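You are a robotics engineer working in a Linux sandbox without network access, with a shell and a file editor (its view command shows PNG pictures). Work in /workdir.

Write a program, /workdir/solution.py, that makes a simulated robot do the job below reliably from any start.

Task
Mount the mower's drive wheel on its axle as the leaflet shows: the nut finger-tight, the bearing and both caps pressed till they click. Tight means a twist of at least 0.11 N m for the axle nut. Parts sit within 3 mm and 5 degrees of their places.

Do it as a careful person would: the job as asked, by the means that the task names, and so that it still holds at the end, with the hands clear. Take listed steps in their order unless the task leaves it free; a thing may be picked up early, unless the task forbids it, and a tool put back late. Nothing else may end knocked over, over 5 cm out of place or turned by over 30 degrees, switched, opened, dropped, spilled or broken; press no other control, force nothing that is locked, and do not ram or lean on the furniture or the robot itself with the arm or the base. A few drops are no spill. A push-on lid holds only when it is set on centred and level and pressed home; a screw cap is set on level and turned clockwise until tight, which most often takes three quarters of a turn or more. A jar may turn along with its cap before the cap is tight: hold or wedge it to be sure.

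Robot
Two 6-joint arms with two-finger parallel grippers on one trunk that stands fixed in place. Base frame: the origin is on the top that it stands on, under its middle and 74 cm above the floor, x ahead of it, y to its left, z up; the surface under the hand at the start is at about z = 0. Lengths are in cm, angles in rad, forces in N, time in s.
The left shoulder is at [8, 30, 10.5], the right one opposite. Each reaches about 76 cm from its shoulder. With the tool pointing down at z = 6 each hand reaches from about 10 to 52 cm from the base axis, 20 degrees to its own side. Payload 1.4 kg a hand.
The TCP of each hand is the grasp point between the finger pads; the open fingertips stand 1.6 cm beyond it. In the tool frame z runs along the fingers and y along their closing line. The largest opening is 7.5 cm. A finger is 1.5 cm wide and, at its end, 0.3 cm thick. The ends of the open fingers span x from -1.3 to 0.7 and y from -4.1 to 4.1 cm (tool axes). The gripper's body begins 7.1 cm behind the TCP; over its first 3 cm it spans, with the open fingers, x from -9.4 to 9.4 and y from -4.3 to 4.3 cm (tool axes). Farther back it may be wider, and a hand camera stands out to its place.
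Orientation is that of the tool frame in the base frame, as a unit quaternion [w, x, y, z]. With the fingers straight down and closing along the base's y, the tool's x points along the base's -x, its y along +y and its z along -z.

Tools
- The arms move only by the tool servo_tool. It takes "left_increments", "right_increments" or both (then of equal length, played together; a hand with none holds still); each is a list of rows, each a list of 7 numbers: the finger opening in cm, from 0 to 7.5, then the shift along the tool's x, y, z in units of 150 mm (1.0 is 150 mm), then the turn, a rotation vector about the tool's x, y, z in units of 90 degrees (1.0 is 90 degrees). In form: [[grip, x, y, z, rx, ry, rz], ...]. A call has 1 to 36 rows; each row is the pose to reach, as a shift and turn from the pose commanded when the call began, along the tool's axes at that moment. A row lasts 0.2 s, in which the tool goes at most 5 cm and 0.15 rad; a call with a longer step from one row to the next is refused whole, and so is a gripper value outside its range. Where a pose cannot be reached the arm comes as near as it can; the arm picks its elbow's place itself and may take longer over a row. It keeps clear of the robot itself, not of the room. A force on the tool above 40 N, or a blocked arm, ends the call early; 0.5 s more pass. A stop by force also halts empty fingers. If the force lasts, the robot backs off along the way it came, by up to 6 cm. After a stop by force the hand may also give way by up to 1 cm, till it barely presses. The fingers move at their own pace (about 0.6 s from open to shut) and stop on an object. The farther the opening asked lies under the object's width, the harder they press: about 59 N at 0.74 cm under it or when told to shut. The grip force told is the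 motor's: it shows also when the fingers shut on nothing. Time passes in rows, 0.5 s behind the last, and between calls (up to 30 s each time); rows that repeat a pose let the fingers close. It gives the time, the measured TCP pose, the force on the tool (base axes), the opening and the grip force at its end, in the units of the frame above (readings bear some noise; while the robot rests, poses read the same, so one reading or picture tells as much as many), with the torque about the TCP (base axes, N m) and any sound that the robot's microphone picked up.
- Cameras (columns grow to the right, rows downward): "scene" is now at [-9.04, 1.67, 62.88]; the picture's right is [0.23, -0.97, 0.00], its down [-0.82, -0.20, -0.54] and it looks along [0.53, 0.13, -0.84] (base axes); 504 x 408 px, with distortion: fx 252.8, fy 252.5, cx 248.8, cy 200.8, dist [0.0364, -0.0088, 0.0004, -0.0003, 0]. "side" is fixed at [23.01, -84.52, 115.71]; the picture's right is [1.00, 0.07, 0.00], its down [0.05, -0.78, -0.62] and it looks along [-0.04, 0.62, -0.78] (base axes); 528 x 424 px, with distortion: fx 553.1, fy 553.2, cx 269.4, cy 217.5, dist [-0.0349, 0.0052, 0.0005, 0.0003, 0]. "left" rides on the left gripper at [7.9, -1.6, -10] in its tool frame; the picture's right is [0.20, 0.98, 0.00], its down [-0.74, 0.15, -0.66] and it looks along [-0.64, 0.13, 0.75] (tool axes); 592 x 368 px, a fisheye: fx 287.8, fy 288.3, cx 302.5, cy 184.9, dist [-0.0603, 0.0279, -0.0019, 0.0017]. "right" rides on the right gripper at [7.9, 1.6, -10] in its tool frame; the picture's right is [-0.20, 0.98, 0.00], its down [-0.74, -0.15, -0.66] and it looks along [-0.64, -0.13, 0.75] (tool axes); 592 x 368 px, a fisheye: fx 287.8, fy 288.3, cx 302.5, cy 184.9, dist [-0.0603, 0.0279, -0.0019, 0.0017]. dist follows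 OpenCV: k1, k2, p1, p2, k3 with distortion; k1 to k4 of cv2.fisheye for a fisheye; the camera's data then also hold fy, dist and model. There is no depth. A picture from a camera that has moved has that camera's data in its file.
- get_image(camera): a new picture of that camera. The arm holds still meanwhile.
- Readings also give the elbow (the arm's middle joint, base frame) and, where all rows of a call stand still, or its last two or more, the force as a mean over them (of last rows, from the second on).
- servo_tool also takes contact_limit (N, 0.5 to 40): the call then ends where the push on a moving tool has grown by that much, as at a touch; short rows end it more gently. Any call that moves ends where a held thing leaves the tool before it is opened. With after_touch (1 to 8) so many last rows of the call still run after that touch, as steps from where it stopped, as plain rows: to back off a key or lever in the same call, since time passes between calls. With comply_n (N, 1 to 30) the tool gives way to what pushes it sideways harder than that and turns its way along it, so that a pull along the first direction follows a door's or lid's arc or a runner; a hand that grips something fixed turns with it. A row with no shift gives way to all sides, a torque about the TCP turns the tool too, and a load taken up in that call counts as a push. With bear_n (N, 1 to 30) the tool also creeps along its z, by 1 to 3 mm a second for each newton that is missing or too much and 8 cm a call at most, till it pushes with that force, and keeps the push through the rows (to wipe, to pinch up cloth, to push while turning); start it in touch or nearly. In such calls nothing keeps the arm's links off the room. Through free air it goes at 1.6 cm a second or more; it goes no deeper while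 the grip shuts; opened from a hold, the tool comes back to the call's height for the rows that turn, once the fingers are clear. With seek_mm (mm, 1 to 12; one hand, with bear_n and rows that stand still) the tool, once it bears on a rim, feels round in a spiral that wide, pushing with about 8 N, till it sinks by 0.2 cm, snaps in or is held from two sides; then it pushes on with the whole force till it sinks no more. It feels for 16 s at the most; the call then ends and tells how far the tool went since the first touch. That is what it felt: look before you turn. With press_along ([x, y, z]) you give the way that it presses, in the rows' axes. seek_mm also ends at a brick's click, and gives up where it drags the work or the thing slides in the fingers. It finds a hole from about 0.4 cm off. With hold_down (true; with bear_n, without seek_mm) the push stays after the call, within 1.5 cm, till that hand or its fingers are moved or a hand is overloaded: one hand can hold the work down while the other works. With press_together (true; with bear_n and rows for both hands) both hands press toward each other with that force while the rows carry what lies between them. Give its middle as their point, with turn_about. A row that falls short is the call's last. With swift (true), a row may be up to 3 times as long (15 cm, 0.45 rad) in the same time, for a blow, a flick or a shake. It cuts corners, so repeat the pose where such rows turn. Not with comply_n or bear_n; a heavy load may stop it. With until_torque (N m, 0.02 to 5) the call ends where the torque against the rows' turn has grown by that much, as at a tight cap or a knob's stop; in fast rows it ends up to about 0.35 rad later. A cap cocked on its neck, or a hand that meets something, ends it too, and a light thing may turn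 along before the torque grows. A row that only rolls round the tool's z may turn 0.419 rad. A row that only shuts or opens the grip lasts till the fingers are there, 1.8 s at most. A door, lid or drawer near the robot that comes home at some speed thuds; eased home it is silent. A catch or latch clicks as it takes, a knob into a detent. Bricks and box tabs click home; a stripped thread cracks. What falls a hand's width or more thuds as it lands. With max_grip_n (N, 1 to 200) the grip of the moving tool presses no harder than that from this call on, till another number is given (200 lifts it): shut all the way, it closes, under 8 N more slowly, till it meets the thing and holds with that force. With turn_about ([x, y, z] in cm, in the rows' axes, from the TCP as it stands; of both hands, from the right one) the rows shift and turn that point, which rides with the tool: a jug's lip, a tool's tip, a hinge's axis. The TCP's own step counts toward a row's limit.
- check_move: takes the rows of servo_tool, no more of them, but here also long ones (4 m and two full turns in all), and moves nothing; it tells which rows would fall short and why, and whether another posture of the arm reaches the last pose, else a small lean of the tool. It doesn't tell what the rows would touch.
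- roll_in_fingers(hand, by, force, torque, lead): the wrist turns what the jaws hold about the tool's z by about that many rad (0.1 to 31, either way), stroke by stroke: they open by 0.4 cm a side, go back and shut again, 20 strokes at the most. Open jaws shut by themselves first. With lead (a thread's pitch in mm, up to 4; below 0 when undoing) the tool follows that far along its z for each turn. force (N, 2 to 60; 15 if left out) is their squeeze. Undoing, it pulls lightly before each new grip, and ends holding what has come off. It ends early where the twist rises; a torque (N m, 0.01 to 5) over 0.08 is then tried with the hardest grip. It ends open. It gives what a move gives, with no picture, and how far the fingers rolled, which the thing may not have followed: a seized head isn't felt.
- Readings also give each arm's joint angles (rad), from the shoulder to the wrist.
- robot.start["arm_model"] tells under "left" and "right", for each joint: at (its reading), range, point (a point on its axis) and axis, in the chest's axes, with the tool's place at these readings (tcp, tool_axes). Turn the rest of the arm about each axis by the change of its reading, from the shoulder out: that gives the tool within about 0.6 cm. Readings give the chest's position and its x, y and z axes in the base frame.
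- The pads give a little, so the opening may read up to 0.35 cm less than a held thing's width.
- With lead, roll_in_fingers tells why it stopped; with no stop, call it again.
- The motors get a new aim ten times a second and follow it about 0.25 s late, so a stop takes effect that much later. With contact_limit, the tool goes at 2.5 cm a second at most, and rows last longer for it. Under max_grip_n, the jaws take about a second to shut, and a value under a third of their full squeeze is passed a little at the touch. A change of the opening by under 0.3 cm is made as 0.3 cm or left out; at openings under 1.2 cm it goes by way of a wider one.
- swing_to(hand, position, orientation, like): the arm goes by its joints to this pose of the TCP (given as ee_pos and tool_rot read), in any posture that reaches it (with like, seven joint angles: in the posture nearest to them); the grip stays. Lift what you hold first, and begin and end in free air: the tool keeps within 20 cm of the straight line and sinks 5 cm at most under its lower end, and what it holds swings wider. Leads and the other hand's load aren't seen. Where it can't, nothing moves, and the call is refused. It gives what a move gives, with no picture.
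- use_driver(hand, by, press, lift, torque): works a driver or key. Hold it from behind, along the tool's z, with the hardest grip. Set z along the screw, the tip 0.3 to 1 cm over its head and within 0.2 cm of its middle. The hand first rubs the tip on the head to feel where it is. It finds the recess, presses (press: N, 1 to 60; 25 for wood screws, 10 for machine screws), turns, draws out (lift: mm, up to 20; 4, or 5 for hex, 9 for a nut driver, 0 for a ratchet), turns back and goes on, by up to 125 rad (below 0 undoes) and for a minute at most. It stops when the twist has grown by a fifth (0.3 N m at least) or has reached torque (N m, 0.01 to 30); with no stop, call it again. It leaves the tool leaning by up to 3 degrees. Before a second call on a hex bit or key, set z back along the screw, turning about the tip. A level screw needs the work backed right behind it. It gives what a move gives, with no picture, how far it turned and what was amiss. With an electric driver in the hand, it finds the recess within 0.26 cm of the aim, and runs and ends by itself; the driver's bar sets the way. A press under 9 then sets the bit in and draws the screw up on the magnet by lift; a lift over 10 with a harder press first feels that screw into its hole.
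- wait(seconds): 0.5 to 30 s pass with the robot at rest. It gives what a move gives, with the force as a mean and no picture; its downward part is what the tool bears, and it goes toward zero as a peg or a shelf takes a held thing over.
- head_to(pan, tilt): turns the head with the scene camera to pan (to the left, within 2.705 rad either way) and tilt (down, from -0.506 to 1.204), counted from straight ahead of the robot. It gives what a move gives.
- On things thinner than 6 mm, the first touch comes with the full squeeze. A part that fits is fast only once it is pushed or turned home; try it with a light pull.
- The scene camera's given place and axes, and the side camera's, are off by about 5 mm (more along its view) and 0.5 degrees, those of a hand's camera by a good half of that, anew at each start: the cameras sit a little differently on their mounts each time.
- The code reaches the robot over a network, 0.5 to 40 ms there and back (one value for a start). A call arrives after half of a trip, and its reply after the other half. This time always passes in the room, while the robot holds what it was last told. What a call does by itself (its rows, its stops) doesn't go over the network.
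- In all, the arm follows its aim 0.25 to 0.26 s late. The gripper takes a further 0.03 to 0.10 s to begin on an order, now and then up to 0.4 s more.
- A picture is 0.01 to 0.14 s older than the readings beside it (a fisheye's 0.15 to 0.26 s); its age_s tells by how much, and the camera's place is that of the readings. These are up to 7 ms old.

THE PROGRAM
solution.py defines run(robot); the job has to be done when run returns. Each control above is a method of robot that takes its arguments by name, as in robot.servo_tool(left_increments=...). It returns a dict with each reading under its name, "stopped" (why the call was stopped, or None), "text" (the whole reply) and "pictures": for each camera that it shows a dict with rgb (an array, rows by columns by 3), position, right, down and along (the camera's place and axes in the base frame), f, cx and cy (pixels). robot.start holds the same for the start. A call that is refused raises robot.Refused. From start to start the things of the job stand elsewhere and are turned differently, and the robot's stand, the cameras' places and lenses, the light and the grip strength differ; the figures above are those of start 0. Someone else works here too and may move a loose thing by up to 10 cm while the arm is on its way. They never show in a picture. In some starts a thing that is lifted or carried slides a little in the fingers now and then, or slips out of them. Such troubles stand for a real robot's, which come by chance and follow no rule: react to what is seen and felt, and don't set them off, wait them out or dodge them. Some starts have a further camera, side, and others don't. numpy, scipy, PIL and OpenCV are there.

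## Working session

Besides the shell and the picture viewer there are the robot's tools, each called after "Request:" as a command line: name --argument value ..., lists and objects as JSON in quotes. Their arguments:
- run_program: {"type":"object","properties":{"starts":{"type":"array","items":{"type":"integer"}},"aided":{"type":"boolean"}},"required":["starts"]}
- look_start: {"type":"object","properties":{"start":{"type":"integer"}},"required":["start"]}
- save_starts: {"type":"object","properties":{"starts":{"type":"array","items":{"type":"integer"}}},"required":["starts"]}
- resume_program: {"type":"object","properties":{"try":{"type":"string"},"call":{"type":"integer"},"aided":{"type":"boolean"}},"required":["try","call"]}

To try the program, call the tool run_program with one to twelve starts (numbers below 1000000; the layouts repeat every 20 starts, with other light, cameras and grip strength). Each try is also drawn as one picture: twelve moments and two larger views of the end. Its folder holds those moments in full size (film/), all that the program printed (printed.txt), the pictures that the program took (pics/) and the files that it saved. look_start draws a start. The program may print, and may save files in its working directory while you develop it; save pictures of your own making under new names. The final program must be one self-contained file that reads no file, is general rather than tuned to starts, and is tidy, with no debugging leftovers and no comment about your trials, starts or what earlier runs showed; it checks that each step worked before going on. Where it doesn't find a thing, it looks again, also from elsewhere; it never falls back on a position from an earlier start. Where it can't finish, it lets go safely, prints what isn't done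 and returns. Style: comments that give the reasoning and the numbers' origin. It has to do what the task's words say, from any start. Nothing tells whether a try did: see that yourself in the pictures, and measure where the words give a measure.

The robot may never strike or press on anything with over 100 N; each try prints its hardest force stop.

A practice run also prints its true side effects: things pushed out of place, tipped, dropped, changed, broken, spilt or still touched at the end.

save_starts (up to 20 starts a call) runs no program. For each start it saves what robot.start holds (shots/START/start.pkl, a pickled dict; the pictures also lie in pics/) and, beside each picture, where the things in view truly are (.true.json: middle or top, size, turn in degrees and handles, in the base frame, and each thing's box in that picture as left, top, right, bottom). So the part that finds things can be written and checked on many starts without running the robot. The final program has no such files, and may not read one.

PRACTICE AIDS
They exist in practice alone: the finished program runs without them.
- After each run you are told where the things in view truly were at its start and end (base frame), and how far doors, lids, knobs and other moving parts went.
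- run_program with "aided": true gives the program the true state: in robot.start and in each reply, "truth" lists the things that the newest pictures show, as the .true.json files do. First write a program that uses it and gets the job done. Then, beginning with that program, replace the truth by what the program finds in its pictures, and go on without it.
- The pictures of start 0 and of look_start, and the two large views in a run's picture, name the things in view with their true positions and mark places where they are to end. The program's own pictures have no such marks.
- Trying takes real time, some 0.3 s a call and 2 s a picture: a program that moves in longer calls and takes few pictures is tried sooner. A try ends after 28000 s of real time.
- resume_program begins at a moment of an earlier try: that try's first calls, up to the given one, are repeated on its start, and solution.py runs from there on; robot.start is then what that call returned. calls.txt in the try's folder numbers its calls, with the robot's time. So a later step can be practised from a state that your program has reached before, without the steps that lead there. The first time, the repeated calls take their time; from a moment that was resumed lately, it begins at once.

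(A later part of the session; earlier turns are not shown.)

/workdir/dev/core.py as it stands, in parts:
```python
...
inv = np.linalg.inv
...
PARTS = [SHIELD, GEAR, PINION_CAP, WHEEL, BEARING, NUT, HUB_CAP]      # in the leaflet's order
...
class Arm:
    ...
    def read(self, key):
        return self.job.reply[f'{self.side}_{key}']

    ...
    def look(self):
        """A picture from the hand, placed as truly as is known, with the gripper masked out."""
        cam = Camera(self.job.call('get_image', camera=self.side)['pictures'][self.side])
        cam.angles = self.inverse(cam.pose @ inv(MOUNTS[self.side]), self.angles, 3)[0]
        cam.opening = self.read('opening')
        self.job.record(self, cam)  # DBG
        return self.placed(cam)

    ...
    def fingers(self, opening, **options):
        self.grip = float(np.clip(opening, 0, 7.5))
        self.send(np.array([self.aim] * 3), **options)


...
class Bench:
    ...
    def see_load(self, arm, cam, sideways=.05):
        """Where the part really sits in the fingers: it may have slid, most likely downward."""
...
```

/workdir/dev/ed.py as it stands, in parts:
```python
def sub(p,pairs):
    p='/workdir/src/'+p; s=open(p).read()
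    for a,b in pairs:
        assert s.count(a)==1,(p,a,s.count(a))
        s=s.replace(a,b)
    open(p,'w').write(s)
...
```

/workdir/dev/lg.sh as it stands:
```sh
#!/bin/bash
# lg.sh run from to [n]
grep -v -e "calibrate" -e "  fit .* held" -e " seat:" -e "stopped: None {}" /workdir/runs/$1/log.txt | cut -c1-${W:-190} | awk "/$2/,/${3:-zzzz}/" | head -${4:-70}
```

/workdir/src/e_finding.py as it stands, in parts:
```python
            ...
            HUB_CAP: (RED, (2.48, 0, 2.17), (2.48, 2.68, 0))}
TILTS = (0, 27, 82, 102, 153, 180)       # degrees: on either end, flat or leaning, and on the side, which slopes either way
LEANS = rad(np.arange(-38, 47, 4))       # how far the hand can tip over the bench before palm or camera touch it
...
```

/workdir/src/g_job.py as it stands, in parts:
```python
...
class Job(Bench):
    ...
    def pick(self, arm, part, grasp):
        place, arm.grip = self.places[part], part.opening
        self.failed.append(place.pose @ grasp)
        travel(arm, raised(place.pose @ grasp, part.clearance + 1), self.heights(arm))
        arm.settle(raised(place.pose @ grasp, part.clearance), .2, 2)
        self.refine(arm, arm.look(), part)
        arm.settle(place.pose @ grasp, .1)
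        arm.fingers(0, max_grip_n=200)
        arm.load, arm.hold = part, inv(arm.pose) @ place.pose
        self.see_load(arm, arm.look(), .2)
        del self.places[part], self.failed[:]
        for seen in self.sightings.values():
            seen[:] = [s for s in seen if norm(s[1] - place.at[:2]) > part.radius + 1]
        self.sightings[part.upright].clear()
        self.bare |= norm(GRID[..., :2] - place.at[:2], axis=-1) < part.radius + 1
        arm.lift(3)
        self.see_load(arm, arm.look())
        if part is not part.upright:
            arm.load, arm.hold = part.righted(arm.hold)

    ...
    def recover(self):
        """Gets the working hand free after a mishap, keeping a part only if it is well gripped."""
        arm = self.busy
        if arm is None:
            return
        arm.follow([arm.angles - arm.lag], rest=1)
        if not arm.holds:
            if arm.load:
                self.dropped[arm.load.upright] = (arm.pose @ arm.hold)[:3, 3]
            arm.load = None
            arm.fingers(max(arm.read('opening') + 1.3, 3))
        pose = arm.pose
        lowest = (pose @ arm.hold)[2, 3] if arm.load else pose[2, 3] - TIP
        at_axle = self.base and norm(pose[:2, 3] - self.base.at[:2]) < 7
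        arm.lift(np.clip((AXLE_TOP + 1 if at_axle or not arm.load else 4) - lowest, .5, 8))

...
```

```bash
cd /workdir && head -1 solution.py | cut -c1-900; cat runs/042_start15/printed.txt | head -40; W=200 dev/lg.sh 042_start15 "INJECT DROP axle" zzzz 90
```

```text
PLANS={8:{'drive wheel':0.3},28:{'drive wheel':0.4},48:{'drive wheel':0.5},3:{'drive wheel':0.45},6:{'drive wheel':0.35},0:{'drive wheel':0.55},12:{'drive wheel':-12,'hub cap':-3},14:{'drive wheel':-15,'dust shield':-5},15:{'drive wheel':-8,'axle nut':-1},16:{'drive wheel':-17,'pinion cap':-2},17:{'drive wheel':-5,'wheel bearing':-3},19:{'drive wheel':-14,'pinion gear':-2}}
Trouble: the dust shield stops 2.0 cm over its seat
Trouble: the dust shield stops 2.1 cm over its seat
Trouble: injected drop
Trouble: the axle nut is not gripped: the opening is 1.91 cm
Trouble: injected drop
Trouble: the fallen axle nut is not gripped: the opening is 0.0 cm
Trouble: the axle nut does not stand upright yet
Trouble: the axle nut does not stand upright yet
Trouble: the right arm was stopped: stopped in row 2 (right hand): the force on the tool passed its limit at 40 N (the readings are from after the stop); the commanded pose is now the measured one
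Trouble: the fallen axle nut lies out of reach
Trouble: the right arm fell short of [ 22.4 -18.5  16. ]
Trouble: the right arm was stopped: stopped in row 2 (right hand): the force on the tool passed its limit at 40 N (the readings are from after the stop); the commanded pose is now the measured one
Stopped: no attempt with the axle nut worked
Not mounted: axle nut, hub cap
[438 680s] INJECT DROP axle nut [31.9 25.5 13.1]
[439 682s] TROUBLE axle nut injected drop
[442 685s]   travel left 42 [[31.8, 25.5, 13.6], [11.2, 49.3, 15.0], [11.2, 49.3, 15.0]]
[443 689s]   travel right 61 [[11.2, -49.3, 15.0], [22.4, -9.3, 12.0], [22.4, -9.3, 12.0]]
[446 697s]   travel right 14 [[22.4, -9.3, 12.0], [22.4, -9.3, 12.0], [22.4, -9.3, 12.0]]
[449 704s]   travel right 6 [[22.4, -9.3, 12.0], [22.4, -9.3, 12.0], [22.4, -9.3, 12.0]]
[451 708s] WHERE axle nut [22.4 -9.3 -0.2]
[451 708s] TRUTH axle nut [34.3, 22.8, 6.1] 40.0 0 [5.5, 6.7]
[451 708s]   candidate [32.7  0.1  0.4] -2.2 [0.48 0.38 0.38]
[451 708s]   candidate [ 30.6 -11.1   0.4] -1.7 [0.5  0.44 0.4 ]
[451 708s]   candidate [ 20.8 -10.4   0.4] -5.5 [0.29 0.33 0.46]
[451 708s]   candidate [29.2 -7.9  0.4] -5.2 [0.35 0.4  0.31]
[452 708s]   travel right 60 [[22.4, -9.3, 12.0], [11.2, -49.3, 15.0], [11.2, -49.3, 15.0]]
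[460 747s]   travel left 6 [[16.0, 47.3, 16.0]]
[462 750s]   travel left 13 [[23.3, 40.0, 16.0]]
[464 752s]   travel left 13 [[26.0, 30.0, 16.0]]
[466 756s]   travel left 15 [[22.4, 18.5, 16.0]]
[468 759s]   travel left 15 [[12.8, 11.2, 16.0]]
[470 762s]   travel left 60 [[12.8, 11.2, 16.0], [11.2, 49.3, 15.0], [11.2, 49.3, 15.0]]
[472 769s]   travel right 6 [[16.0, -47.3, 16.0]]
[474 771s]   travel right 12 [[23.3, -40.0, 16.0]]
[476 774s]   travel right 13 [[26.0, -30.0, 16.0]]
[478 777s]   travel right 15 [[22.4, -18.5, 16.0]]
[480 780s]   travel right 15 [[12.8, -11.2, 16.0]]
[482 783s]   travel right 61 [[12.8, -11.2, 16.0], [11.2, -49.3, 15.0], [11.2, -49.3, 15.0]]
[490 796s] believe axle nut [22.2 -9.1] 0.49
[490 796s]   travel right 62 [[11.2, -49.3, 15.0], [22.2, -9.1, 12.0], [22.2, -9.1, 12.0]]
[493 804s]   travel right 14 [[22.2, -9.1, 12.0], [22.2, -9.1, 12.0], [22.2, -9.1, 12.0]]
[496 811s]   travel right 6 [[22.2, -9.1, 12.0], [22.2, -9.1, 12.0], [22.2, -9.1, 12.0]]
[498 815s] WHERE axle nut [22.2 -9.1  0. ]
[498 815s] TRUTH axle nut [34.3, 22.8, 6.1] 40.0 0 [5.5, 6.7]
[498 815s]   candidate [ 29.6 -12.7   0.4] -0.8 [0.42 0.42 0.4 ]
[498 815s]   candidate [31.2 -0.8 -0. ] -3.3 [0.46 0.54 0.4 ]
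[498 815s]   candidate [ 21.5 -10.1   0.4] -5.2 [0.29 0.4  0.4 ]
[498 815s]   candidate [29.4 -7.6  0.4] -5.4 [0.38 0.35 0.35]
[499 815s]   travel right 61 [[22.2, -9.1, 12.0], [11.2, -49.3, 15.0], [11.2, -49.3, 15.0]]
[507 855s]   travel left 6 [[16.0, 47.3, 16.0]]
[509 857s]   travel left 13 [[23.3, 40.0, 16.0]]
[511 860s]   travel left 13 [[26.0, 30.0, 16.0]]
[513 863s]   travel left 15 [[22.4, 18.5, 16.0]]
[515 866s]   travel left 15 [[12.8, 11.2, 16.0]]
[517 870s]   travel left 60 [[12.8, 11.2, 16.0], [11.2, 49.3, 15.0], [11.2, 49.3, 15.0]]
[519 877s]   travel right 6 [[16.0, -47.3, 16.0]]
[521 879s]   travel right 12 [[23.3, -40.0, 16.0]]
[523 882s]   travel right 13 [[26.0, -30.0, 16.0]]
[525 885s]   travel right 15 [[22.4, -18.5, 16.0]]
[527 888s]   travel right 15 [[12.8, -11.2, 16.0]]
[529 891s]   travel right 61 [[12.8, -11.2, 16.0], [11.2, -49.3, 15.0], [11.2, -49.3, 15.0]]
[537 903s] believe axle nut [ 39.9 -36.9] 0.63
[537 903s]   travel right 45 [[11.2, -49.3, 15.0], [39.3, -36.8, 15.5], [39.9, -36.9, 12.0]]
[540 910s]   travel right 23 [[39.3, -36.8, 15.5], [39.9, -36.9, 12.0], [39.9, -36.9, 12.0]]
[543 917s]   travel right 10 [[39.9, -36.9, 15.0]]
[545 921s] WHERE axle nut [ 39.9 -36.9   0. ]
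[545 921s] TRUTH axle nut [34.3, 22.8, 6.1] 40.0 0 [5.5, 6.7]
[545 921s]   candidate [ 43.4 -47.5   1.3] 9.5 [0.51 0.43 0.51]
[545 921s]   candidate [ 39.8 -37.7   0.4] 0.6 [0.52 0.52 0.35]
[545 921s]   candidate [ 43.2 -38.    1.4] 1.3 [0.37 0.35 0.5 ]
[545 921s]   candidate [ 43.  -40.7  -0. ] -0.7 [0.5  0.38 0.4 ]
[545 921s]   fit 113 pic 125 lying axle nut 11: share 0.51 seen 1.00 [ 43.41 -47.55   1.33   1.73 149.47   1.81]
[545 921s]   fit 114 pic 126 lying axle nut 5: share 0.43 seen 1.00 [ 43.42 -47.73   1.39  -1.41 160.7    5.97]
[545 921s]   fit 115 pic 127 lying axle nut 12: share 0.51 seen 1.00 [ 43.77 -47.73   1.44   3.22 157.02 -14.05]
[545 921s]   fit 116 pic 125 fallen axle nut: share 0.40 seen 1.00 [ 43.75 -47.73  -0.17  -0.02  -0.04 -26.04]
[545 921s]   fit 117 pic 126 fallen axle nut: share 0.37 seen 1.00 [ 43.74 -48.03  -0.02   0.08  -0.01 -23.27]
[545 921s]   fit 118 pic 127 fallen axle nut: share 0.51 seen 1.00 [ 44.07 -47.86   0.08  -0.04   0.03 -26.94]
[546 921s] choose fallen axle nut 908 right False lean 40
[546 921s]   travel right 82 [[39.9, -36.9, 15.5], [44.4, -46.9, 12.0], [44.5, -47.0, 5.2]]
[550 958s]   settled 1 [-0.04 -0.05  0.01  0.17 -0.03 -0.09] lag [-1.5  7.9  5.5 -4.1 -4.6 -0.4]
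[551 958s]   fit 119 pic 128 fallen axle nut: share 0.22 seen 1.00 [ 43.2  -47.15  -0.01   0.08  -0.   -23.3 ]
[553 961s]   settled 1 [ 0.04  0.04  0.03 -0.01  0.02 -0.12] lag [-1.2 15.1 -0.6  1.4 -3.5 -0.3]
[555 962s] TRUTH axle nut [34.3, 22.8, 6.1] 40.0 0 [5.5, 6.7]
[555 962s] TROUBLE axle nut the fallen axle nut is not gripped: the opening is 0.0 cm
[558 968s]   travel right 46 [[37.1, -43.7, 12.0], [11.2, -49.3, 15.0], [11.2, -49.3, 15.0]]
[559 972s]   travel left 40 [[11.2, 49.3, 15.0], [31.3, 26.2, 13.5], [31.3, 26.2, 13.5]]
[561 976s]   seat moved [ 0.08 -0.02 -0.08  0.19  0.03  0.  ] 118
[561 976s]   fit 121 pic 130 seated axle nut: share 0.42 seen 1.00 [31.15 25.85  7.5   0.19 -0.17 47.98]
[561 976s]   seated [-0.24 -0.29  0.21  0.   -0.12 48.21]
[561 976s]   travel left 40 [[31.3, 26.2, 13.5], [11.2, 49.3, 15.0], [11.2, 49.3, 15.0]]
[562 981s]   travel right 47 [[11.2, -49.3, 15.0], [30.4, -41.5, 15.5], [44.1, -47.9, 12.0]]
[565 987s]   travel right 19 [[44.1, -47.9, 12.0], [44.1, -47.9, 12.0], [44.1, -47.9, 12.0]]
[568 994s]   travel right 15 [[44.1, -47.9, 15.5], [44.1, -47.9, 15.5], [44.1, -47.9, 12.0]]
[570 998s] WHERE axle nut [ 44.1 -47.9   0. ]
[570 998s] TRUTH axle nut [34.3, 22.8, 6.1] 40.0 0 [5.5, 6.7]
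[570 998s]   candidate [ 41.  -51.5   0.4] 5.6 [0.5  0.5  0.46]
[570 998s]   candidate [ 43.3 -40.    0.5] -0.4 [0.36 0.34 0.53]
[570 998s]   candidate [ 36.7 -58.1   0.4] 2.7 [0.   0.52 0.5 ]
[570 998s]   candidate [ 32.6 -51.9   0.4] 2.1 [0.   0.46 0.44]
[571 998s]   travel right 45 [[36.8, -44.4, 19.0], [11.2, -49.3, 15.0], [11.2, -49.3, 15.0]]
[578 1036s]   travel left 6 [[16.0, 47.3, 16.0]]
[580 1038s]   travel left 13 [[23.3, 40.0, 16.0]]
[582 1042s]   travel left 13 [[26.0, 30.0, 16.0]]
```

```bash
cd /workdir && grep -n "TROUBLE\|INJECT" runs/042_start15/log.txt | cut -c1-160 | head; W=220 dev/lg.sh 042_start15 "choose axle nut" "INJECT DROP axle" 60 | tail -42
```

```text
140:[107 192s] TROUBLE dust shield the dust shield stops 2.0 cm over its seat
189:[153 262s] TROUBLE dust shield the dust shield stops 2.1 cm over its seat
375:[306 466s] INJECT DROP drive wheel [31.8 34.  16.1]
376:[307 468s] TROUBLE drive wheel injected drop
525:[435 672s] TROUBLE axle nut the axle nut is not gripped: the opening is 1.91 cm
527:[438 680s] INJECT DROP axle nut [31.9 25.5 13.1]
528:[439 682s] TROUBLE axle nut injected drop
610:[555 962s] TROUBLE axle nut the fallen axle nut is not gripped: the opening is 0.0 cm
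764:[792 1502s] TROUBLE axle nut the axle nut does not stand upright yet
902:[1014 1982s] TROUBLE axle nut the axle nut does not stand upright yet
[420 654s] choose axle nut 7 left True lean 0
[420 654s]   travel left 52 [[31.3, 26.1, 15.5], [22.2, -9.1, 5.8], [22.2, -9.1, 5.8]]
[422 658s]   fit 111 pic 82 axle nut: share 1.00 seen 1.00 [22.39 -9.29 -0.22  0.06 -0.21 20.52]
[423 658s] choose axle nut 7 left True lean 0
[423 658s]   travel left 6 [[22.4, -9.3, 4.3]]
[426 664s]   settled 1 [ 0.16 -0.07  0.08  0.35  0.69  0.3 ] lag [ -0.6  17.1   1.5  -3.7 -19.3  -7.6]
[427 664s]   fit 112 pic 83 axle nut: share 0.96 seen 1.00 [22.4  -9.27 -0.24 -0.08 -0.31 20.03]
[433 670s]   settled 4 [-0.07 -0.07 -0.28  0.24 -0.46  0.12] lag [ -3.    1.7   5.7  -9.1 -24.2  -3.9]
[435 672s] TROUBLE axle nut the axle nut is not gripped: the opening is 1.91 cm
[437 675s]   travel left 51 [[31.4, 26.2, 12.5]]
[438 680s] INJECT DROP axle nut [31.9 25.5 13.1]
```

```bash
cd /workdir && cat runs/042_start17/printed.txt | cut -c1-200 | head -40; W=200 dev/lg.sh 042_start17 "INJECT DROP wheel bearing" zzzz 60
```

```text
Trouble: the pinion cap is not where it was seen
Trouble: injected drop
Trouble: injected drop
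Trouble: something keeps the right hand from [ 30.2 -47.7   5.2]
Trouble: something keeps the right hand from [ 30.4 -47.8   5. ]
Trouble: the fallen wheel bearing lies out of reach
Trouble: something keeps the right hand from [ 31.6 -47.6   5.1]
Trouble: something keeps the right hand from [ 31.4 -57.5   1.8]
Trouble: the right arm was stopped: stopped in row 2 (right hand): the force on the tool passed its limit at 52 N (the readings are from after the stop); the commanded pose is now the measured one
Trouble: something keeps the right hand from [ 29.3 -61.3   2.4]
Trouble: something keeps the right hand from [ 31.1 -50.6   5. ]
Stopped: no attempt with the wheel bearing worked
Not mounted: wheel bearing, axle nut, hub cap
[331 559s] INJECT DROP wheel bearing [23.3 18.  15.1]
[332 560s] TROUBLE wheel bearing injected drop
[335 564s]   travel left 4 [[21.6, 16.6, 13.5]]
[337 565s]   seat moved [ 0.   -0.06 -0.09  0.05 -0.13 -0.  ] 115
[337 565s]   fit 107 pic 86 seated wheel bearing: share 0.45 seen 1.00 [21.6  16.5   6.52 -0.03 -0.27  0.08]
[337 565s]   seated [ 0.02 -0.02  0.51 -0.07 -0.14 -0.  ]
[337 565s]   travel left 9 [[23.2, 18.1, 12.0]]
[339 570s]   travel left 22 [[23.2, 18.1, 12.0], [23.2, 18.1, 15.5], [23.2, 18.1, 12.0]]
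[342 576s]   travel left 10 [[23.2, 18.1, 12.0]]
[344 580s] WHERE wheel bearing [23.2 18.1 13. ]
[344 580s] TRUTH wheel bearing [23.4, 17.9, 7.0] -121.0 56 [5.2, 8.8]
[344 580s]   candidate [21.3 16.2  8.2] 22.1 [0.74 0.63 0.66]
[344 580s]   candidate [25.4 12.6  7.1] 3.9 [0.41 0.57 0.56]
[344 580s]   candidate [15.1 17.   8.2] 4.6 [0.5  0.44 0.6 ]
[344 580s]   candidate [21.4 12.   7.3] 2.8 [0.5  0.52 0.48]
[345 580s]   travel left 52 [[11.2, 49.3, 15.0]]
[352 621s]   travel left 6 [[16.0, 47.3, 16.0]]
[354 623s]   travel left 13 [[23.3, 40.0, 16.0]]
[356 626s]   travel left 13 [[26.0, 30.0, 16.0]]
[358 629s]   travel left 15 [[22.4, 18.5, 16.0]]
[360 632s]   travel left 15 [[12.8, 11.2, 16.0]]
[362 636s]   travel left 62 [[12.8, 11.2, 16.0], [11.2, 49.3, 15.0], [11.2, 49.3, 15.0]]
[364 642s]   travel right 6 [[16.0, -47.3, 16.0]]
[366 645s]   travel right 12 [[23.3, -40.0, 16.0]]
[368 648s]   travel right 13 [[26.0, -30.0, 16.0]]
[370 651s]   travel right 15 [[22.4, -18.5, 16.0]]
[372 654s]   travel right 15 [[12.8, -11.2, 16.0]]
[374 657s]   travel right 61 [[12.8, -11.2, 16.0], [11.2, -49.3, 15.0], [11.2, -49.3, 15.0]]
[382 670s] believe wheel bearing [51. 59.] 0.5
[383 670s]   travel left 0 [[11.2, 49.3, 15.0]]
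[390 678s]   travel left 6 [[16.0, 47.3, 16.0]]
[392 680s]   travel left 13 [[23.3, 40.0, 16.0]]
[394 683s]   travel left 13 [[26.0, 30.0, 16.0]]
[396 686s]   travel left 15 [[22.4, 18.5, 16.0]]
[398 690s]   travel left 15 [[12.8, 11.2, 16.0]]
[400 693s]   travel left 62 [[12.8, 11.2, 16.0], [11.2, 49.3, 15.0], [11.2, 49.3, 15.0]]
[402 700s]   travel right 6 [[16.0, -47.3, 16.0]]
[404 702s]   travel right 12 [[23.3, -40.0, 16.0]]
[406 706s]   travel right 13 [[26.0, -30.0, 16.0]]
[408 709s]   travel right 15 [[22.4, -18.5, 16.0]]
[410 712s]   travel right 15 [[12.8, -11.2, 16.0]]
[412 715s]   travel right 61 [[12.8, -11.2, 16.0], [11.2, -49.3, 15.0], [11.2, -49.3, 15.0]]
[420 728s] believe wheel bearing [-17.9 -48.9] 0.43
[421 728s]   travel right 0 [[11.2, -49.3, 15.0]]
[428 736s]   travel left 6 [[16.0, 47.3, 16.0]]
[430 739s]   travel left 13 [[23.3, 40.0, 16.0]]
[432 742s]   travel left 13 [[26.0, 30.0, 16.0]]
[434 746s]   travel left 15 [[22.4, 18.5, 16.0]]
[436 749s]   travel left 15 [[12.8, 11.2, 16.0]]
[438 752s]   travel left 62 [[12.8, 11.2, 16.0], [11.2, 49.3, 15.0], [11.2, 49.3, 15.0]]
[440 759s]   travel right 6 [[16.0, -47.3, 16.0]]
[442 762s]   travel right 12 [[23.3, -40.0, 16.0]]
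[444 765s]   travel right 13 [[26.0, -30.0, 16.0]]
[446 768s]   travel right 15 [[22.4, -18.5, 16.0]]
[448 771s]   travel right 15 [[12.8, -11.2, 16.0]]
[450 775s]   travel right 61 [[12.8, -11.2, 16.0], [11.2, -49.3, 15.0], [11.2, -49.3, 15.0]]
[458 788s] believe wheel bearing [-17.9 -54.4] 0.44
[459 788s]   travel right 0 [[11.2, -49.3, 15.0]]
[466 797s]   travel left 6 [[16.0, 47.3, 16.0]]
[468 800s]   travel left 13 [[23.3, 40.0, 16.0]]
```

```bash
cd /workdir && cat dev/zoom.py dev/crop.py dev/t_drop.py; sed -n 1,200p dev/dbg.py; grep -n "pic 8[6-9]" runs/042_start17/log.txt | cut -c1-150; ls runs/042_start17/cams | sed -n 84,92p
```

```text
import sys; sys.path.insert(0,'/workdir/dev')
from dbg import *
def getcam(run,n):
    d=pickle.load(open(f'/workdir/runs/{run}/cams/{n:03d}.pkl','rb')); c=Camera.__new__(Camera); c.__dict__.update(d); c.rgb=c.rgb.astype(np.float32); c.hidden=np.zeros(c.rgb.shape[:2],np.uint8)
    if c.fisheye: c.hide(put(c.tool, body) for body in finger_bodies(c.opening, .1) + [PALM]) if hasattr(c,'tool') else None
    return c
def tile(cam,uv,h,text,fit=None,size=240):
    sc=size/(2*h); M=np.array([[sc,0,size/2-sc*uv[0]],[0,sc,size/2-sc*uv[1]]])
    im=cv2.warpAffine(np.clip(cam.rgb[...,::-1]*1.4,0,255).astype(np.uint8),M,(size,size),flags=cv2.INTER_CUBIC)
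    if fit:
        for u,ok in zip(cam.project(fit.points),fit.agree): cv2.circle(im,tuple(np.round(M@[*u,1]).astype(int).tolist()),1,(0,255,0) if ok else (255,0,255),-1)
    im=np.ascontiguousarray(im[::-1,::-1]); cv2.putText(im,text,(3,12),0,.4,(0,255,255)); return im
def sheet(ims,c,out='/tmp/m.png'):
    while len(ims)%c: ims.append(ims[0]*0)
    cv2.imwrite(out,np.vstack([np.hstack(ims[i:i+c]) for i in range(0,len(ims),c)]))
def views(run):
    job=load(None,sorted(__import__('glob').glob(f'/workdir/runs/{run}/state_*.pkl'))[0])
    for l in open(f'/workdir/runs/{run}/log.txt'):
        if 'VIEW' in l:
            w=l.split('VIEW')[1].split(); part=part_named(' '.join(w[1:-1])); cam=getcam(run,int(w[-1]))
            arm=[a for a in job.arms if a.side==cam.side][0]; arm.error=cam.error; arm.placed(cam)
            yield part,cam,cam.truth[part.name]
import sys,pickle,cv2,numpy as np
# crop.py out run:n:cx,cy,half ...
ims=[]
for a in sys.argv[2:]:
    p=a.split(':'); d=pickle.load(open(f'/workdir/runs/{p[0]}/cams/{int(p[1]):03d}.pkl','rb')); im=d['rgb'][...,::-1]
    if len(p)>2:
        x,y,h=map(int,p[2].split(',')); im=cv2.resize(im[max(y-h,0):y+h,max(x-h,0):x+h],(400,400),interpolation=cv2.INTER_CUBIC)
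    im=np.clip(im*1.4,0,255).astype(np.uint8)
    if d['fisheye']: im=im[::-1,::-1]
    im=np.ascontiguousarray(im); cv2.putText(im,a,(3,12),0,.4,(0,255,255)); ims.append(im)
c=3 if len(ims[0][0])<=400 else 2
while len(ims)%c: ims.append(ims[0]*0)
cv2.imwrite(sys.argv[1],np.vstack([np.hstack(ims[i:i+c]) for i in range(0,len(ims),c)]))
import sys; sys.path.insert(0,'/workdir/dev')
from t_opt import *
for run in sys.argv[1:]:
    L=open(f'/workdir/runs/{run}/log.txt').read().splitlines(); done=set()
    allc={}
    for n in range(1,400):
        p=f'/workdir/runs/{run}/cams/{n:03d}.pkl'
        if os.path.exists(p):
            d=pickle.load(open(p,'rb')); allc[n]=d
    # views of a WHERE line: the last pictures before it
    calls=[l.split() for l in open(f'/workdir/runs/{run}/calls.txt')]
    imgs=[i+1 for i,c in enumerate([c for c in calls if c and c[0].rstrip('.:').isdigit()]) if 'get_image' in ' '.join(c)]
    for i,l in enumerate(L):
        if ' WHERE ' in l:
            name=l.split('WHERE ')[1].split(' [')[0]; part=part_named(name); call=int(l[1:].split()[0])
            at=np.array([float(x) for x in l.rsplit('[',1)[1].strip(']').split()])
            last=sum(k<=call for k in imgs)
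            pics=[n for n in (last-2,last-1,last) if allc[n]['side']!='scene' and abs(allc[n]['opening']-7.5)<.2 and norm((allc[n]['pose']@inv(MOUNTS[allc[n]['side']]))[:2,3]-at[:2])<5]
            if not pics: continue
            cams=[getcam(run,n) for n in pics]; t=cams[-1].truth.get(part.name)
            key=(part.name,t['tilt']//5,round(t['centre'][2]),norm(np.array(t['centre'][:2])-at[:2])>10)
            if key in done: continue
            done.add(key)
            job=state(run,call); job.places.pop(part,None); out=[]; job.log=lambda *a:out.append(a[2])
            for cam in cams:
                arm=[a for a in job.arms if a.side==cam.side][0]; arm.error=cam.error; arm.placed(cam)
            t0=time.time()
            fits=job.make_out_near(cams,part,at)
            f=fits and max(fits,key=lambda f:f.merit)
            print(run,call,len(cams),part.name,'truth',t['centre'],t['tilt'],'d',round(norm(np.array(t['centre'][:2])-at[:2])),'->',fits and (np.round(put(f.pose,part.height/2*UP[None])[0],1).tolist(),round(np.degrees(np.arccos(f.pose[2,2].clip(-1,1))))),[float(o) for o in out],f'{time.time()-t0:.0f}s',flush=True)
import sys,pickle,time,os,json
sys.path.insert(0,'/workdir/dev')
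import core
from core import *
np.set_printoptions(suppress=True,precision=3,linewidth=220)
Part.__reduce__=lambda s:(part_named,(s.name,))
def part_named(n): return [p for p in core.PARTS if p.name==n][0]
ST=dict(f=None,calls=0,shots=0,n=0,truth={},t0=time.time())
def log(self,*a):
    if ST['f'] is None: ST['f']=open('log.txt','w')
    print(f"[{ST['calls']} {self.reply['time_s']:.0f}s]",*a,file=ST['f'],flush=True)
def note(self,name,args,reply):
    ST['calls']+=1
    if time.time()-ST['t0']>ST.get('limit',900): raise SystemExit('real-time guard')
    for t in reply.get('truth') or []: ST['truth'][t['name']]=t
    if name=='get_image': return
    if name=='check_move':
        if 'every row' not in reply['text']: log(self,'   check',reply['text'][:150])
        return
    for k in reply:
        if 'out of reach' in k: log(self,'   SHORT',k[:5],reply[k])
    extra={k:v for k,v in reply.items() if not k.startswith(('left','right','chest','head','time','text','truth','pict','stopped','arm_m'))}
    if reply.get('stopped') or extra or name not in('servo_tool','head_to') or any(k for k in args if not k.endswith('increments')):
        log(self,'   call',name,{k:v for k,v in args.items() if not k.endswith('increments')},'stopped:',reply.get('stopped'),extra)
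def record(self,arm,cam):
    ST['shots']+=1; os.makedirs('cams',exist_ok=True)
    d=dict(cam.__dict__); d['rgb']=cam.rgb.astype(np.uint8); d.pop('hidden'); d['side']=arm.side if arm else 'scene'; d['truth']=dict(ST['truth'])
    if arm: d.update(error=arm.error.copy(),load=arm.load and arm.load.name,hold=arm.hold)
    cam.number=ST['shots']; pickle.dump(d,open(f"cams/{ST['shots']:03d}.pkl",'wb'))
def show(self,cam,tag,fit,zoom=None):
    ST['n']+=1; os.makedirs('fits',exist_ok=True)
    log(self,f"  fit {ST['n']} pic {getattr(cam,'number',0)} {tag}: share {fit.share:.2f} seen {fit.seen:.2f}",np.round(twist(fit.pose)*[1,1,1,57.3,57.3,57.3],2))
    uv=cam.project(fit.points); lo=np.clip(uv.min(0)-25,0,[500,300]).astype(int); hi=np.clip(uv.max(0)+25,lo+20,cam.rgb.shape[1::-1]).astype(int)
    sc=min(5,560/(hi-lo)[0],400/(hi-lo)[1])
    im=cv2.resize(np.clip(cam.rgb[lo[1]:hi[1],lo[0]:hi[0],::-1]*1.4,0,255).astype(np.uint8),None,fx=sc,fy=sc,interpolation=cv2.INTER_CUBIC)
    seen=cam.sees(uv)
    for u,ok,s in zip(uv,fit.agree,seen):
        if np.abs(u).max()<3000: cv2.circle(im,tuple(np.round((u-lo+.5)*sc-.5).astype(int).tolist()),1,(0,255,0) if ok else (255,0,255) if s else (255,128,0),-1)
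    if cam.fisheye: im=im[::-1,::-1]
    cv2.imwrite(f"fits/{ST['n']:03d}_{tag.replace(' ','_')}.png",im)
    pickle.dump((getattr(cam,'number',0),tag,inv(cam.pose)@fit.pose,cam.hidden.astype(bool),fit.share),open(f"fits/{ST['n']:03d}.pkl",'wb'))
def save(job,name):
    r,job.robot=job.robot,None; rep=job.reply; job.reply={k:v for k,v in rep.items() if k!='pictures'}
    pickle.dump((job,ST['calls'],ST['truth']),open(f'state_{name}.pkl','wb')); job.robot=r; job.reply=rep
    job.log('== saved',name,'at call',ST['calls'],'real',round(time.time()-ST['t0']))
def load(robot,path):
    job,ST['calls'],ST['truth']=pickle.load(open(path,'rb')); job.robot=robot; return job
Bench.log=log; Bench.note=note; Bench.record=record; Bench.show=show; Bench.save=save
def tr(job,name):
    t=ST['truth'][name]; job.log('TRUTH',name,t['centre'],t['yaw'],t['tilt'],t['foot_top_z'])
def cheat(job,part):
    job.call('get_image',camera='scene'); t=ST['truth'][part.name]; job.places[part]=Place(*t['centre'][:2],rad(t['yaw']+{SHIELD:90,NUT:30}.get(part,0)))
def fetch(job,part):
    for k in range(3):
        try: return job.fetch(part)
        except Trouble as e:
            job.log('TROUBLE',e); a=job.busy; a.line(raised(a.wanted,2)); cheat(job,part)
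def peek(job,part):
    job.busy.look(); tr(job,part.name)
416:[337 565s]   fit 106 pic 86 seat: share 0.93 seen 0.74 [21.59 16.52  2.61  0.05 -0.13  0.08]
417:[337 565s]   fit 107 pic 86 seated wheel bearing: share 0.45 seen 1.00 [21.6  16.5   6.52 -0.03 -0.27  0.08]
084.pkl
085.pkl
086.pkl
087.pkl
088.pkl
089.pkl
090.pkl
091.pkl
092.pkl
```

```bash
cd /workdir && sed -n 95,266p src/a_geometry.py
```

```text
        self.pose = frame(picture['position'], Rotation.from_matrix(
            np.array([picture['right'], picture['down'], picture['along']]).T).as_rotvec())
        self.focal = np.array([picture['f'], picture.get('fy', picture['f'])])
        self.centre = np.array([picture['cx'], picture['cy']])
        self.dist = np.array(picture['dist'])
        self.fisheye = picture['model'] == 'fisheye'
        self.hidden = np.zeros(self.rgb.shape[:2], np.uint8)

    def project(self, points):
        X = (points - self.pose[:3, 3]) @ self.pose[:3, :3]
        k = self.dist
        if self.fisheye:
            r = np.hypot(X[..., 0], X[..., 1]) + 1e-9
            t = np.minimum(np.arctan2(r, X[..., 2]), 1.5)
            xy = X[..., :2] * (t * np.polyval([*k[::-1], 1], t * t) / r)[..., None]
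        else:
            x, y = np.moveaxis((X[..., :2] / np.maximum(X[..., 2:], 1e-3)).clip(-9, 9), -1, 0)
            r2 = np.minimum(x * x + y * y, 4)
            d = np.polyval([k[4], k[1], k[0], 1], r2)
            xy = np.stack([x * d + 2 * k[2] * x * y + k[3] * (r2 + 2 * x * x),
                           y * d + k[2] * (r2 + 2 * y * y) + 2 * k[3] * x * y], -1)
        return xy * self.focal + self.centre

    def eye(self, T):
        """Where the camera is, in the frame of a thing."""
        return (inv(T) @ self.pose)[:3, 3]

    def cover(self, bodies):
        """The pixels that convex bodies (lists of points) cover."""
        mask = np.zeros_like(self.hidden)
        for points in bodies:
            way = points - self.pose[:3, 3]
            ahead = way @ self.pose[:3, 2] > .2 * norm(way, axis=1)
            if ahead.any():
                cv2.fillConvexPoly(mask, cv2.convexHull(self.project(points[ahead]).round().astype(np.int32)), 1)
        return mask

    def hide(self, bodies):
        self.hidden |= self.cover(bodies)

    def sees(self, uv):
        rows, columns = self.hidden.shape
        u, v = np.moveaxis(uv.round().astype(int), -1, 0)
        inside = (u > 3) & (u < columns - 4) & (v > 3) & (v < rows - 4)
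        if self.fisheye:                     # the lens's circle ends 60 degrees off its axis
            inside &= norm((uv - self.centre) / self.focal, axis=-1) < 0.97
        return inside & (self.hidden[v.clip(0, rows - 1), u.clip(0, columns - 1)] == 0)


def sample(image, uv, how=cv2.INTER_LINEAR):
    uv = uv.astype(np.float32)
    return cv2.remap(image, uv[..., 0], uv[..., 1], how, borderMode=cv2.BORDER_REPLICATE)


# ---------------------------------------------------------------- edge models
# A model is a table of edge points: place, tangent, outward direction, and the colour by which
# the inside outshines the outside (all zero: any change of colour counts).

LIGHT = np.full(3, 1 / 3)
DARK = -LIGHT
RED = np.array([1, -.7, -.3])
ORANGE = np.array([1., 0, -1])
BRASS = np.array([.2, .8, -1])
GREY = np.array([-1., 0, 1])
ANY = np.zeros(3)


def arc(radius, z, colour, count, middle=0., half=np.pi, at=(0, 0)):
    a = middle + half * (2 * (np.arange(count) + .5) / count - 1)
    out = np.c_[np.cos(a), np.sin(a), 0 * a]
    return np.c_[radius * out + (*at, z), np.cross(UP, out), out, np.tile(colour, (count, 1))]


def edge(a, b, out, colour, count):
    a, b = np.array(a, float), np.array(b, float)
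    points = a + np.outer((np.arange(count) + .5) / count, b - a)
    return np.c_[points, np.tile(np.r_[(b - a) / norm(b - a), out, colour], (count, 1))]


def flanks(radius, z0, z1, eye, colour, count, at=(0, 0)):
    """The two sides of an upright cylinder as seen from the eye."""
    way = eye[:2] - at
    half = np.arccos(min(radius / norm(way), .99))
    sides = []
    for a in np.arctan2(way[1], way[0]) + np.array([-half, half]):
        out = np.array([np.cos(a), np.sin(a), 0])
        sides.append(edge(radius * out + (*at, z0), radius * out + (*at, z1), out, colour, count))
    return np.concatenate(sides)


def near(radius, z, eye, colour, count, half=1.3):
    return arc(radius, z, colour, count, np.arctan2(eye[1], eye[0]), half)


def far(radius, z, eye, colour, count, half=1.4):
    return near(radius, z, -eye, colour, count, half)


def image_edges(cam, T, model):
    """Pixel, unit tangent and outward unit normal of each model point."""
    uv = cam.project(put(T, model[:, :3]))
    along = cam.project(put(T, model[:, :3] + .01 * model[:, 3:6])) - uv
    out = cam.project(put(T, model[:, :3] + .01 * model[:, 6:9])) - uv
    along /= norm(along, axis=1, keepdims=True) + 1e-12
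    normal = np.c_[along[:, 1], -along[:, 0]]
    return uv, along, normal * np.sign((normal * out).sum(1, keepdims=True))


def contrast(step, colour):
    """How strongly a step in colour (last axis) speaks for edges of these colours."""
    return np.where(colour.any(-1), (step * colour).sum(-1), norm(step, axis=-1) / 1.7)


def measure(cam, T, model, reach):
    """Finds each model edge within `reach` pixels, to a fraction of a pixel."""
    uv, along, normal = image_edges(cam, T, model)
    s = np.arange(-reach - 1, reach + 1.01, .5)
    line = uv[:, None] + s[:, None] * normal[:, None]
    profile = sum(sample(cam.rgb, line + k * along[:, None], cv2.INTER_CUBIC) for k in (-.8, 0, .8)) / 3
    step = contrast(profile[:, :-2] - profile[:, 2:], model[:, None, 9:])
    mid = step[:, 1:-1]
    peaks = np.where((mid >= step[:, :-2]) & (mid >= step[:, 2:]), mid * np.exp(-.5 * (s[2:-2] / reach) ** 2), -1)
    best, each = peaks.argmax(1), np.arange(len(model))
    a, b, c = (step[each, best + k] for k in range(3))
    offset = s[best + 2] + .25 * (a - c) / np.minimum(a - 2 * b + c, -1e-6)
    seen = cam.sees(uv)
    return uv + offset[:, None] * normal, normal, seen, seen & (peaks.max(1) > 0) & (b > 2), b


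def strengths(cam, T, model, shifts, blur):
    """The mean edge strength (0 to 1) under a model, for each of many shifts (base frame)."""
    smooth = cv2.GaussianBlur(cam.rgb, (0, 0), blur)
    _, _, normal = image_edges(cam, T, model)
    uv = cam.project(put(T, model[:, :3]) + shifts[:, None])
    step = sample(smooth, uv - .5 * normal) - sample(smooth, uv + .5 * normal)
    return (np.tanh(contrast(step, model[:, 9:]) / 5) * cam.sees(uv)).mean(1)


def scan(cam, T, model, shifts, blur=1.2):
    """The best of these shifts: its strength and the pose."""
    score = strengths(cam, T, model, shifts, blur)
    return score.max(), frame(shifts[score.argmax()]) @ T


def lattice(reach, step, heights=(0.,)):
    a = np.arange(-reach, reach + 1e-6, step)
    return np.stack(np.meshgrid(a, a, heights), -1).reshape(-1, 3)


class Fit:
    """A model laid on a picture. `spread` says how far each of the six coordinates may give."""

    def __init__(self, cam, edges, T, spread, reaches=(4, 3, 2, 1.5)):
        x, stiffness = np.zeros(6), np.diag(1 / np.asarray(spread, float) ** 2)
        steps = nudge(1e-4 * np.r_[np.zeros((1, 6)), np.eye(6)])
        for reach in reaches:
            model = edges(cam.eye(T @ nudge(x)))
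            found, normal, seen, good, strength = measure(cam, T @ nudge(x), model, reach)
            for _ in range(3):
                self.pose = T @ nudge(x)
                misses = ((cam.project(put(self.pose @ steps, model[:, :3])) - found) * normal).sum(-1)
                miss, slope = misses[0], (misses[1:] - misses[0]).T / 1e-4
                # Edges are good to half a pixel; those that miss by more count less and less.
                weight = good / (1 + (3 * miss / reach) ** 2) / .5
                self.slope, self.miss = slope * weight[:, None], miss * weight
                x = x - np.linalg.solve(self.slope.T @ self.slope + stiffness,
                                        self.slope.T @ self.miss + stiffness @ x)
        self.agree = good & (np.abs(miss) < .8)
        self.seen = seen.mean()
        self.share = self.agree.sum() / max(seen.sum(), 1)
        self.merit = (self.agree * np.tanh(strength / 8) - .3 * seen).sum()        # to compare different models
        self.points = put(self.pose, model[:, :3])  # DBG
```

```bash
cd /workdir && python3 dev/crop.py /tmp/m.png 042_start17:86 042_start17:87 042_start17:88 042_start17:89
```

```text
(no output)
```

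View /tmp/m.png

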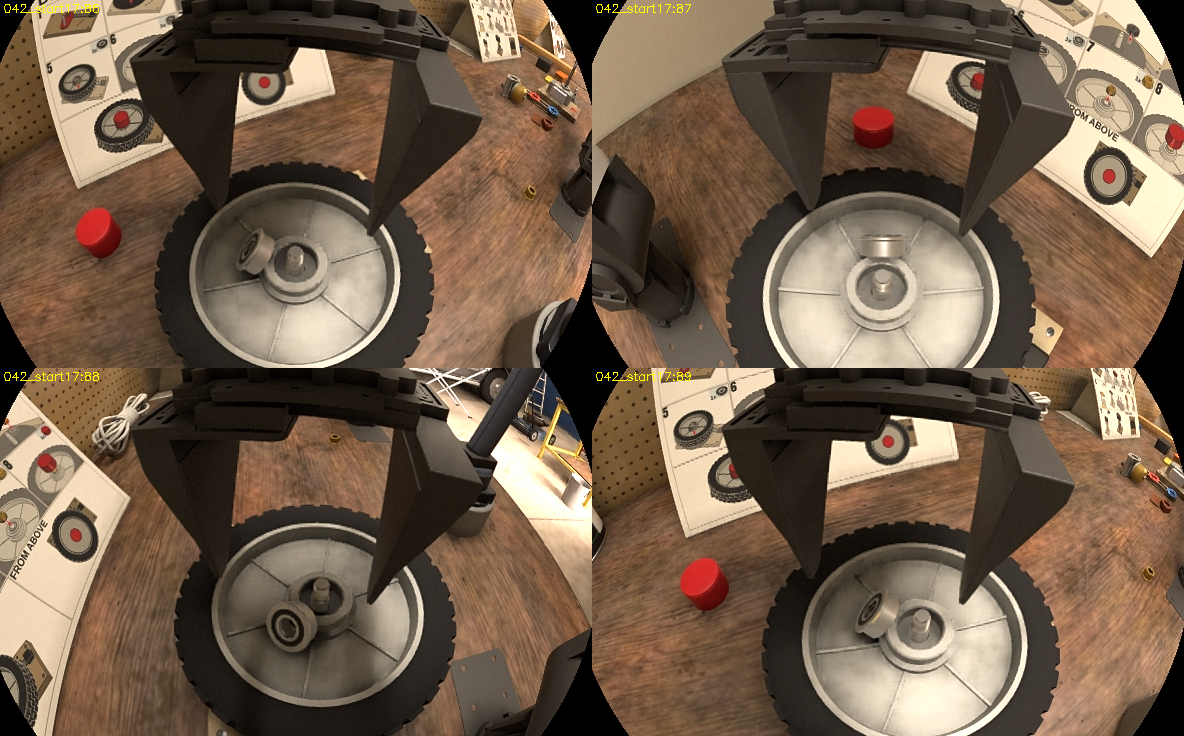

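```bash
cd /workdir && cp -r src /tmp/src_042 && cat dev/ed.py dev/t_opt.py | head -70 && python3 - <<'E'
import sys; sys.path.insert(0,'dev')
from ed import *
sub('g_job.py',[("""        arm.load, arm.hold = part, inv(arm.pose) @ place.pose
        self.see_load(arm, arm.look(), .2)
        del self.places[part], self.failed[:]
""","""        arm.load, arm.hold = part, inv(arm.pose) @ self.places.pop(part).pose
        self.see_load(arm, arm.look(), .2)
        self.failed.clear()
"""),
("""            arm.fingers(max(arm.read('opening') + 1.3, 3))
""","""            arm.fingers(max(arm.read('opening') + 1.3, 3))
        self.ready &= arm.load in PARTS
""")])
sub('e_finding.py',[("TILTS = (0, 27, 82, 102, 153, 180)       # degrees: on either end, flat or leaning, and on the side, which slopes either way",
"TILTS = (0, 27, 55, 82, 102, 127, 153, 180)      # degrees: on an end, leaning on something, or on the side, which may slope")])
E
sed -i '/self.aim=self.angles/d' dev/drv_drop.py; python3 build.py; ls runs | grep -v "^00\|^01" | awk -F_ '{print $1}' | uniq -c | tr '\n' ' '; grep -l " WHERE " runs/*/log.txt | tr '\n' ' '; timeout 500 python3 dev/t_drop.py 042_start17 2>&1 | head -3
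```

```text
def sub(p,pairs):
    p='/workdir/src/'+p; s=open(p).read()
    for a,b in pairs:
        assert s.count(a)==1,(p,a,s.count(a))
        s=s.replace(a,b)
    open(p,'w').write(s)
def between(p,a,b,new):
    p='/workdir/src/'+p; s=open(p).read(); assert s.count(a)==1,(a,s.count(a)); i=s.index(a); j=s.index(b,i+1) if b else len(s)
    open(p,'w').write(s[:i]+new+s[j:])
import sys; sys.path.insert(0,'/workdir/dev')
from zoom import *
def state(run,call):
    best=None
    for l in open(f'/workdir/runs/{run}/log.txt'):
        if '== saved' in l and int(l.split('at call')[1].split()[0])<=call: best=l.split('saved ')[1].split()[0]
    return load(None,f'/workdir/runs/{run}/state_{best}.pkl')
def first_lying(run,name=None,skip=0):
    L=open(f'/workdir/runs/{run}/log.txt').read().splitlines()
    for i,l in enumerate(L):
        if ' lying ' in l and ' lying ' not in L[i-1]:
            part=part_named(l.split(' lying ')[1].split(':')[0].rsplit(' ',1)[0]); call=int(l[1:].split()[0])
            if name and part.name!=name: continue
            if skip: skip-=1; continue
            rows=[x for x in L[i:i+3] if ' lying ' in x]
            best=max(rows,key=lambda x:float(x.split(':')[0].rsplit(' ',1)[1]))
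            v=np.array([float(t) for t in best.rsplit('[',1)[1].strip(']').split()]); pose=nudge(v/[1,1,1,57.3,57.3,57.3])
            cams=[getcam(run,int(x.split(' pic ')[1].split()[0])) for x in rows]
            job=state(run,call); job.places.pop(part,None); job.log=lambda *a:print('     ',*a)
            for cam in cams:
                arm=[a for a in job.arms if a.side==cam.side][0]; arm.error=cam.error; arm.placed(cam)
            job.busy=arm
            return job,arm,part,pose,cams
if __name__=='__main__':
  for run in sys.argv[1:]:
    job,arm,part,pose,cams=first_lying(run,'drive wheel')
    f=Fallen(part,pose); job.places[f]=f.rests
    print(run,'radius',f.radius,'shape',f.shape,'tips',f.tips,'clear',f.clearance)
    for a in job.arms:
        g,p=job.grasps(a,f); s,c=job.spare_places(a,f)
        print(a.side,'grasp min',p.min(),'spots',len(s))
        s,c=job.spare_places(a,part); print('  upright spots',len(s))
      1 020       1 021       1 022       1 023       1 024      10 025       9 026       1 027       4 028       1 029       1 030       1 031       6 032       2 033      11 034       1 035       1 036      12 037      12 038      10 039      10 040      12 041      12 042 runs/037_start0/log.txt runs/037_start1/log.txt runs/037_start13/log.txt runs/037_start17/log.txt runs/037_start3/log.txt runs/037_start7/log.txt runs/037_start8/log.txt runs/038_start0/log.txt runs/038_start1/log.txt runs/038_start10/log.txt runs/038_start13/log.txt runs/038_start18/log.txt runs/038_start2/log.txt runs/038_start3/log.txt runs/038_start4/log.txt runs/038_start5/log.txt runs/038_start6/log.txt runs/038_start7/log.txt runs/038_start8/log.txt runs/040_start0/log.txt runs/040_start1/log.txt runs/040_start13/log.txt runs/040_start18/log.txt runs/040_start3/log.txt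 runs/040_start4/log.txt runs/040_start5/log.txt runs/040_start7/log.txt runs/040_start8/log.txt runs/042_start0/log.txt runs/042_start12/log.txt runs/042_start14/log.txt runs/042_start15/log.txt runs/042_start16/log.txt runs/042_start17/log.txt runs/042_start19/log.txt runs/042_start28/log.txt runs/042_start3/log.txt runs/042_start48/log.txt runs/042_start6/log.txt runs/042_start8/log.txt 042_start17 253 3 drive wheel truth [25.8, 17.7, 6.4] 26 d 1 -> ([25.9, 18.3, 6.4], 26) [86.2] 15s
042_start17 279 3 drive wheel truth [23.7, 47.2, 2.2] 0 d 0 -> ([23.7, 47.8, 2.1], 0) [97.8] 16s
042_start17 344 3 wheel bearing truth [23.4, 17.9, 7.0] 56 d 0 -> ([26.0, 13.0, 7.5], 120) [12.4, 22.1, 6.2, 3.6] 46s
```

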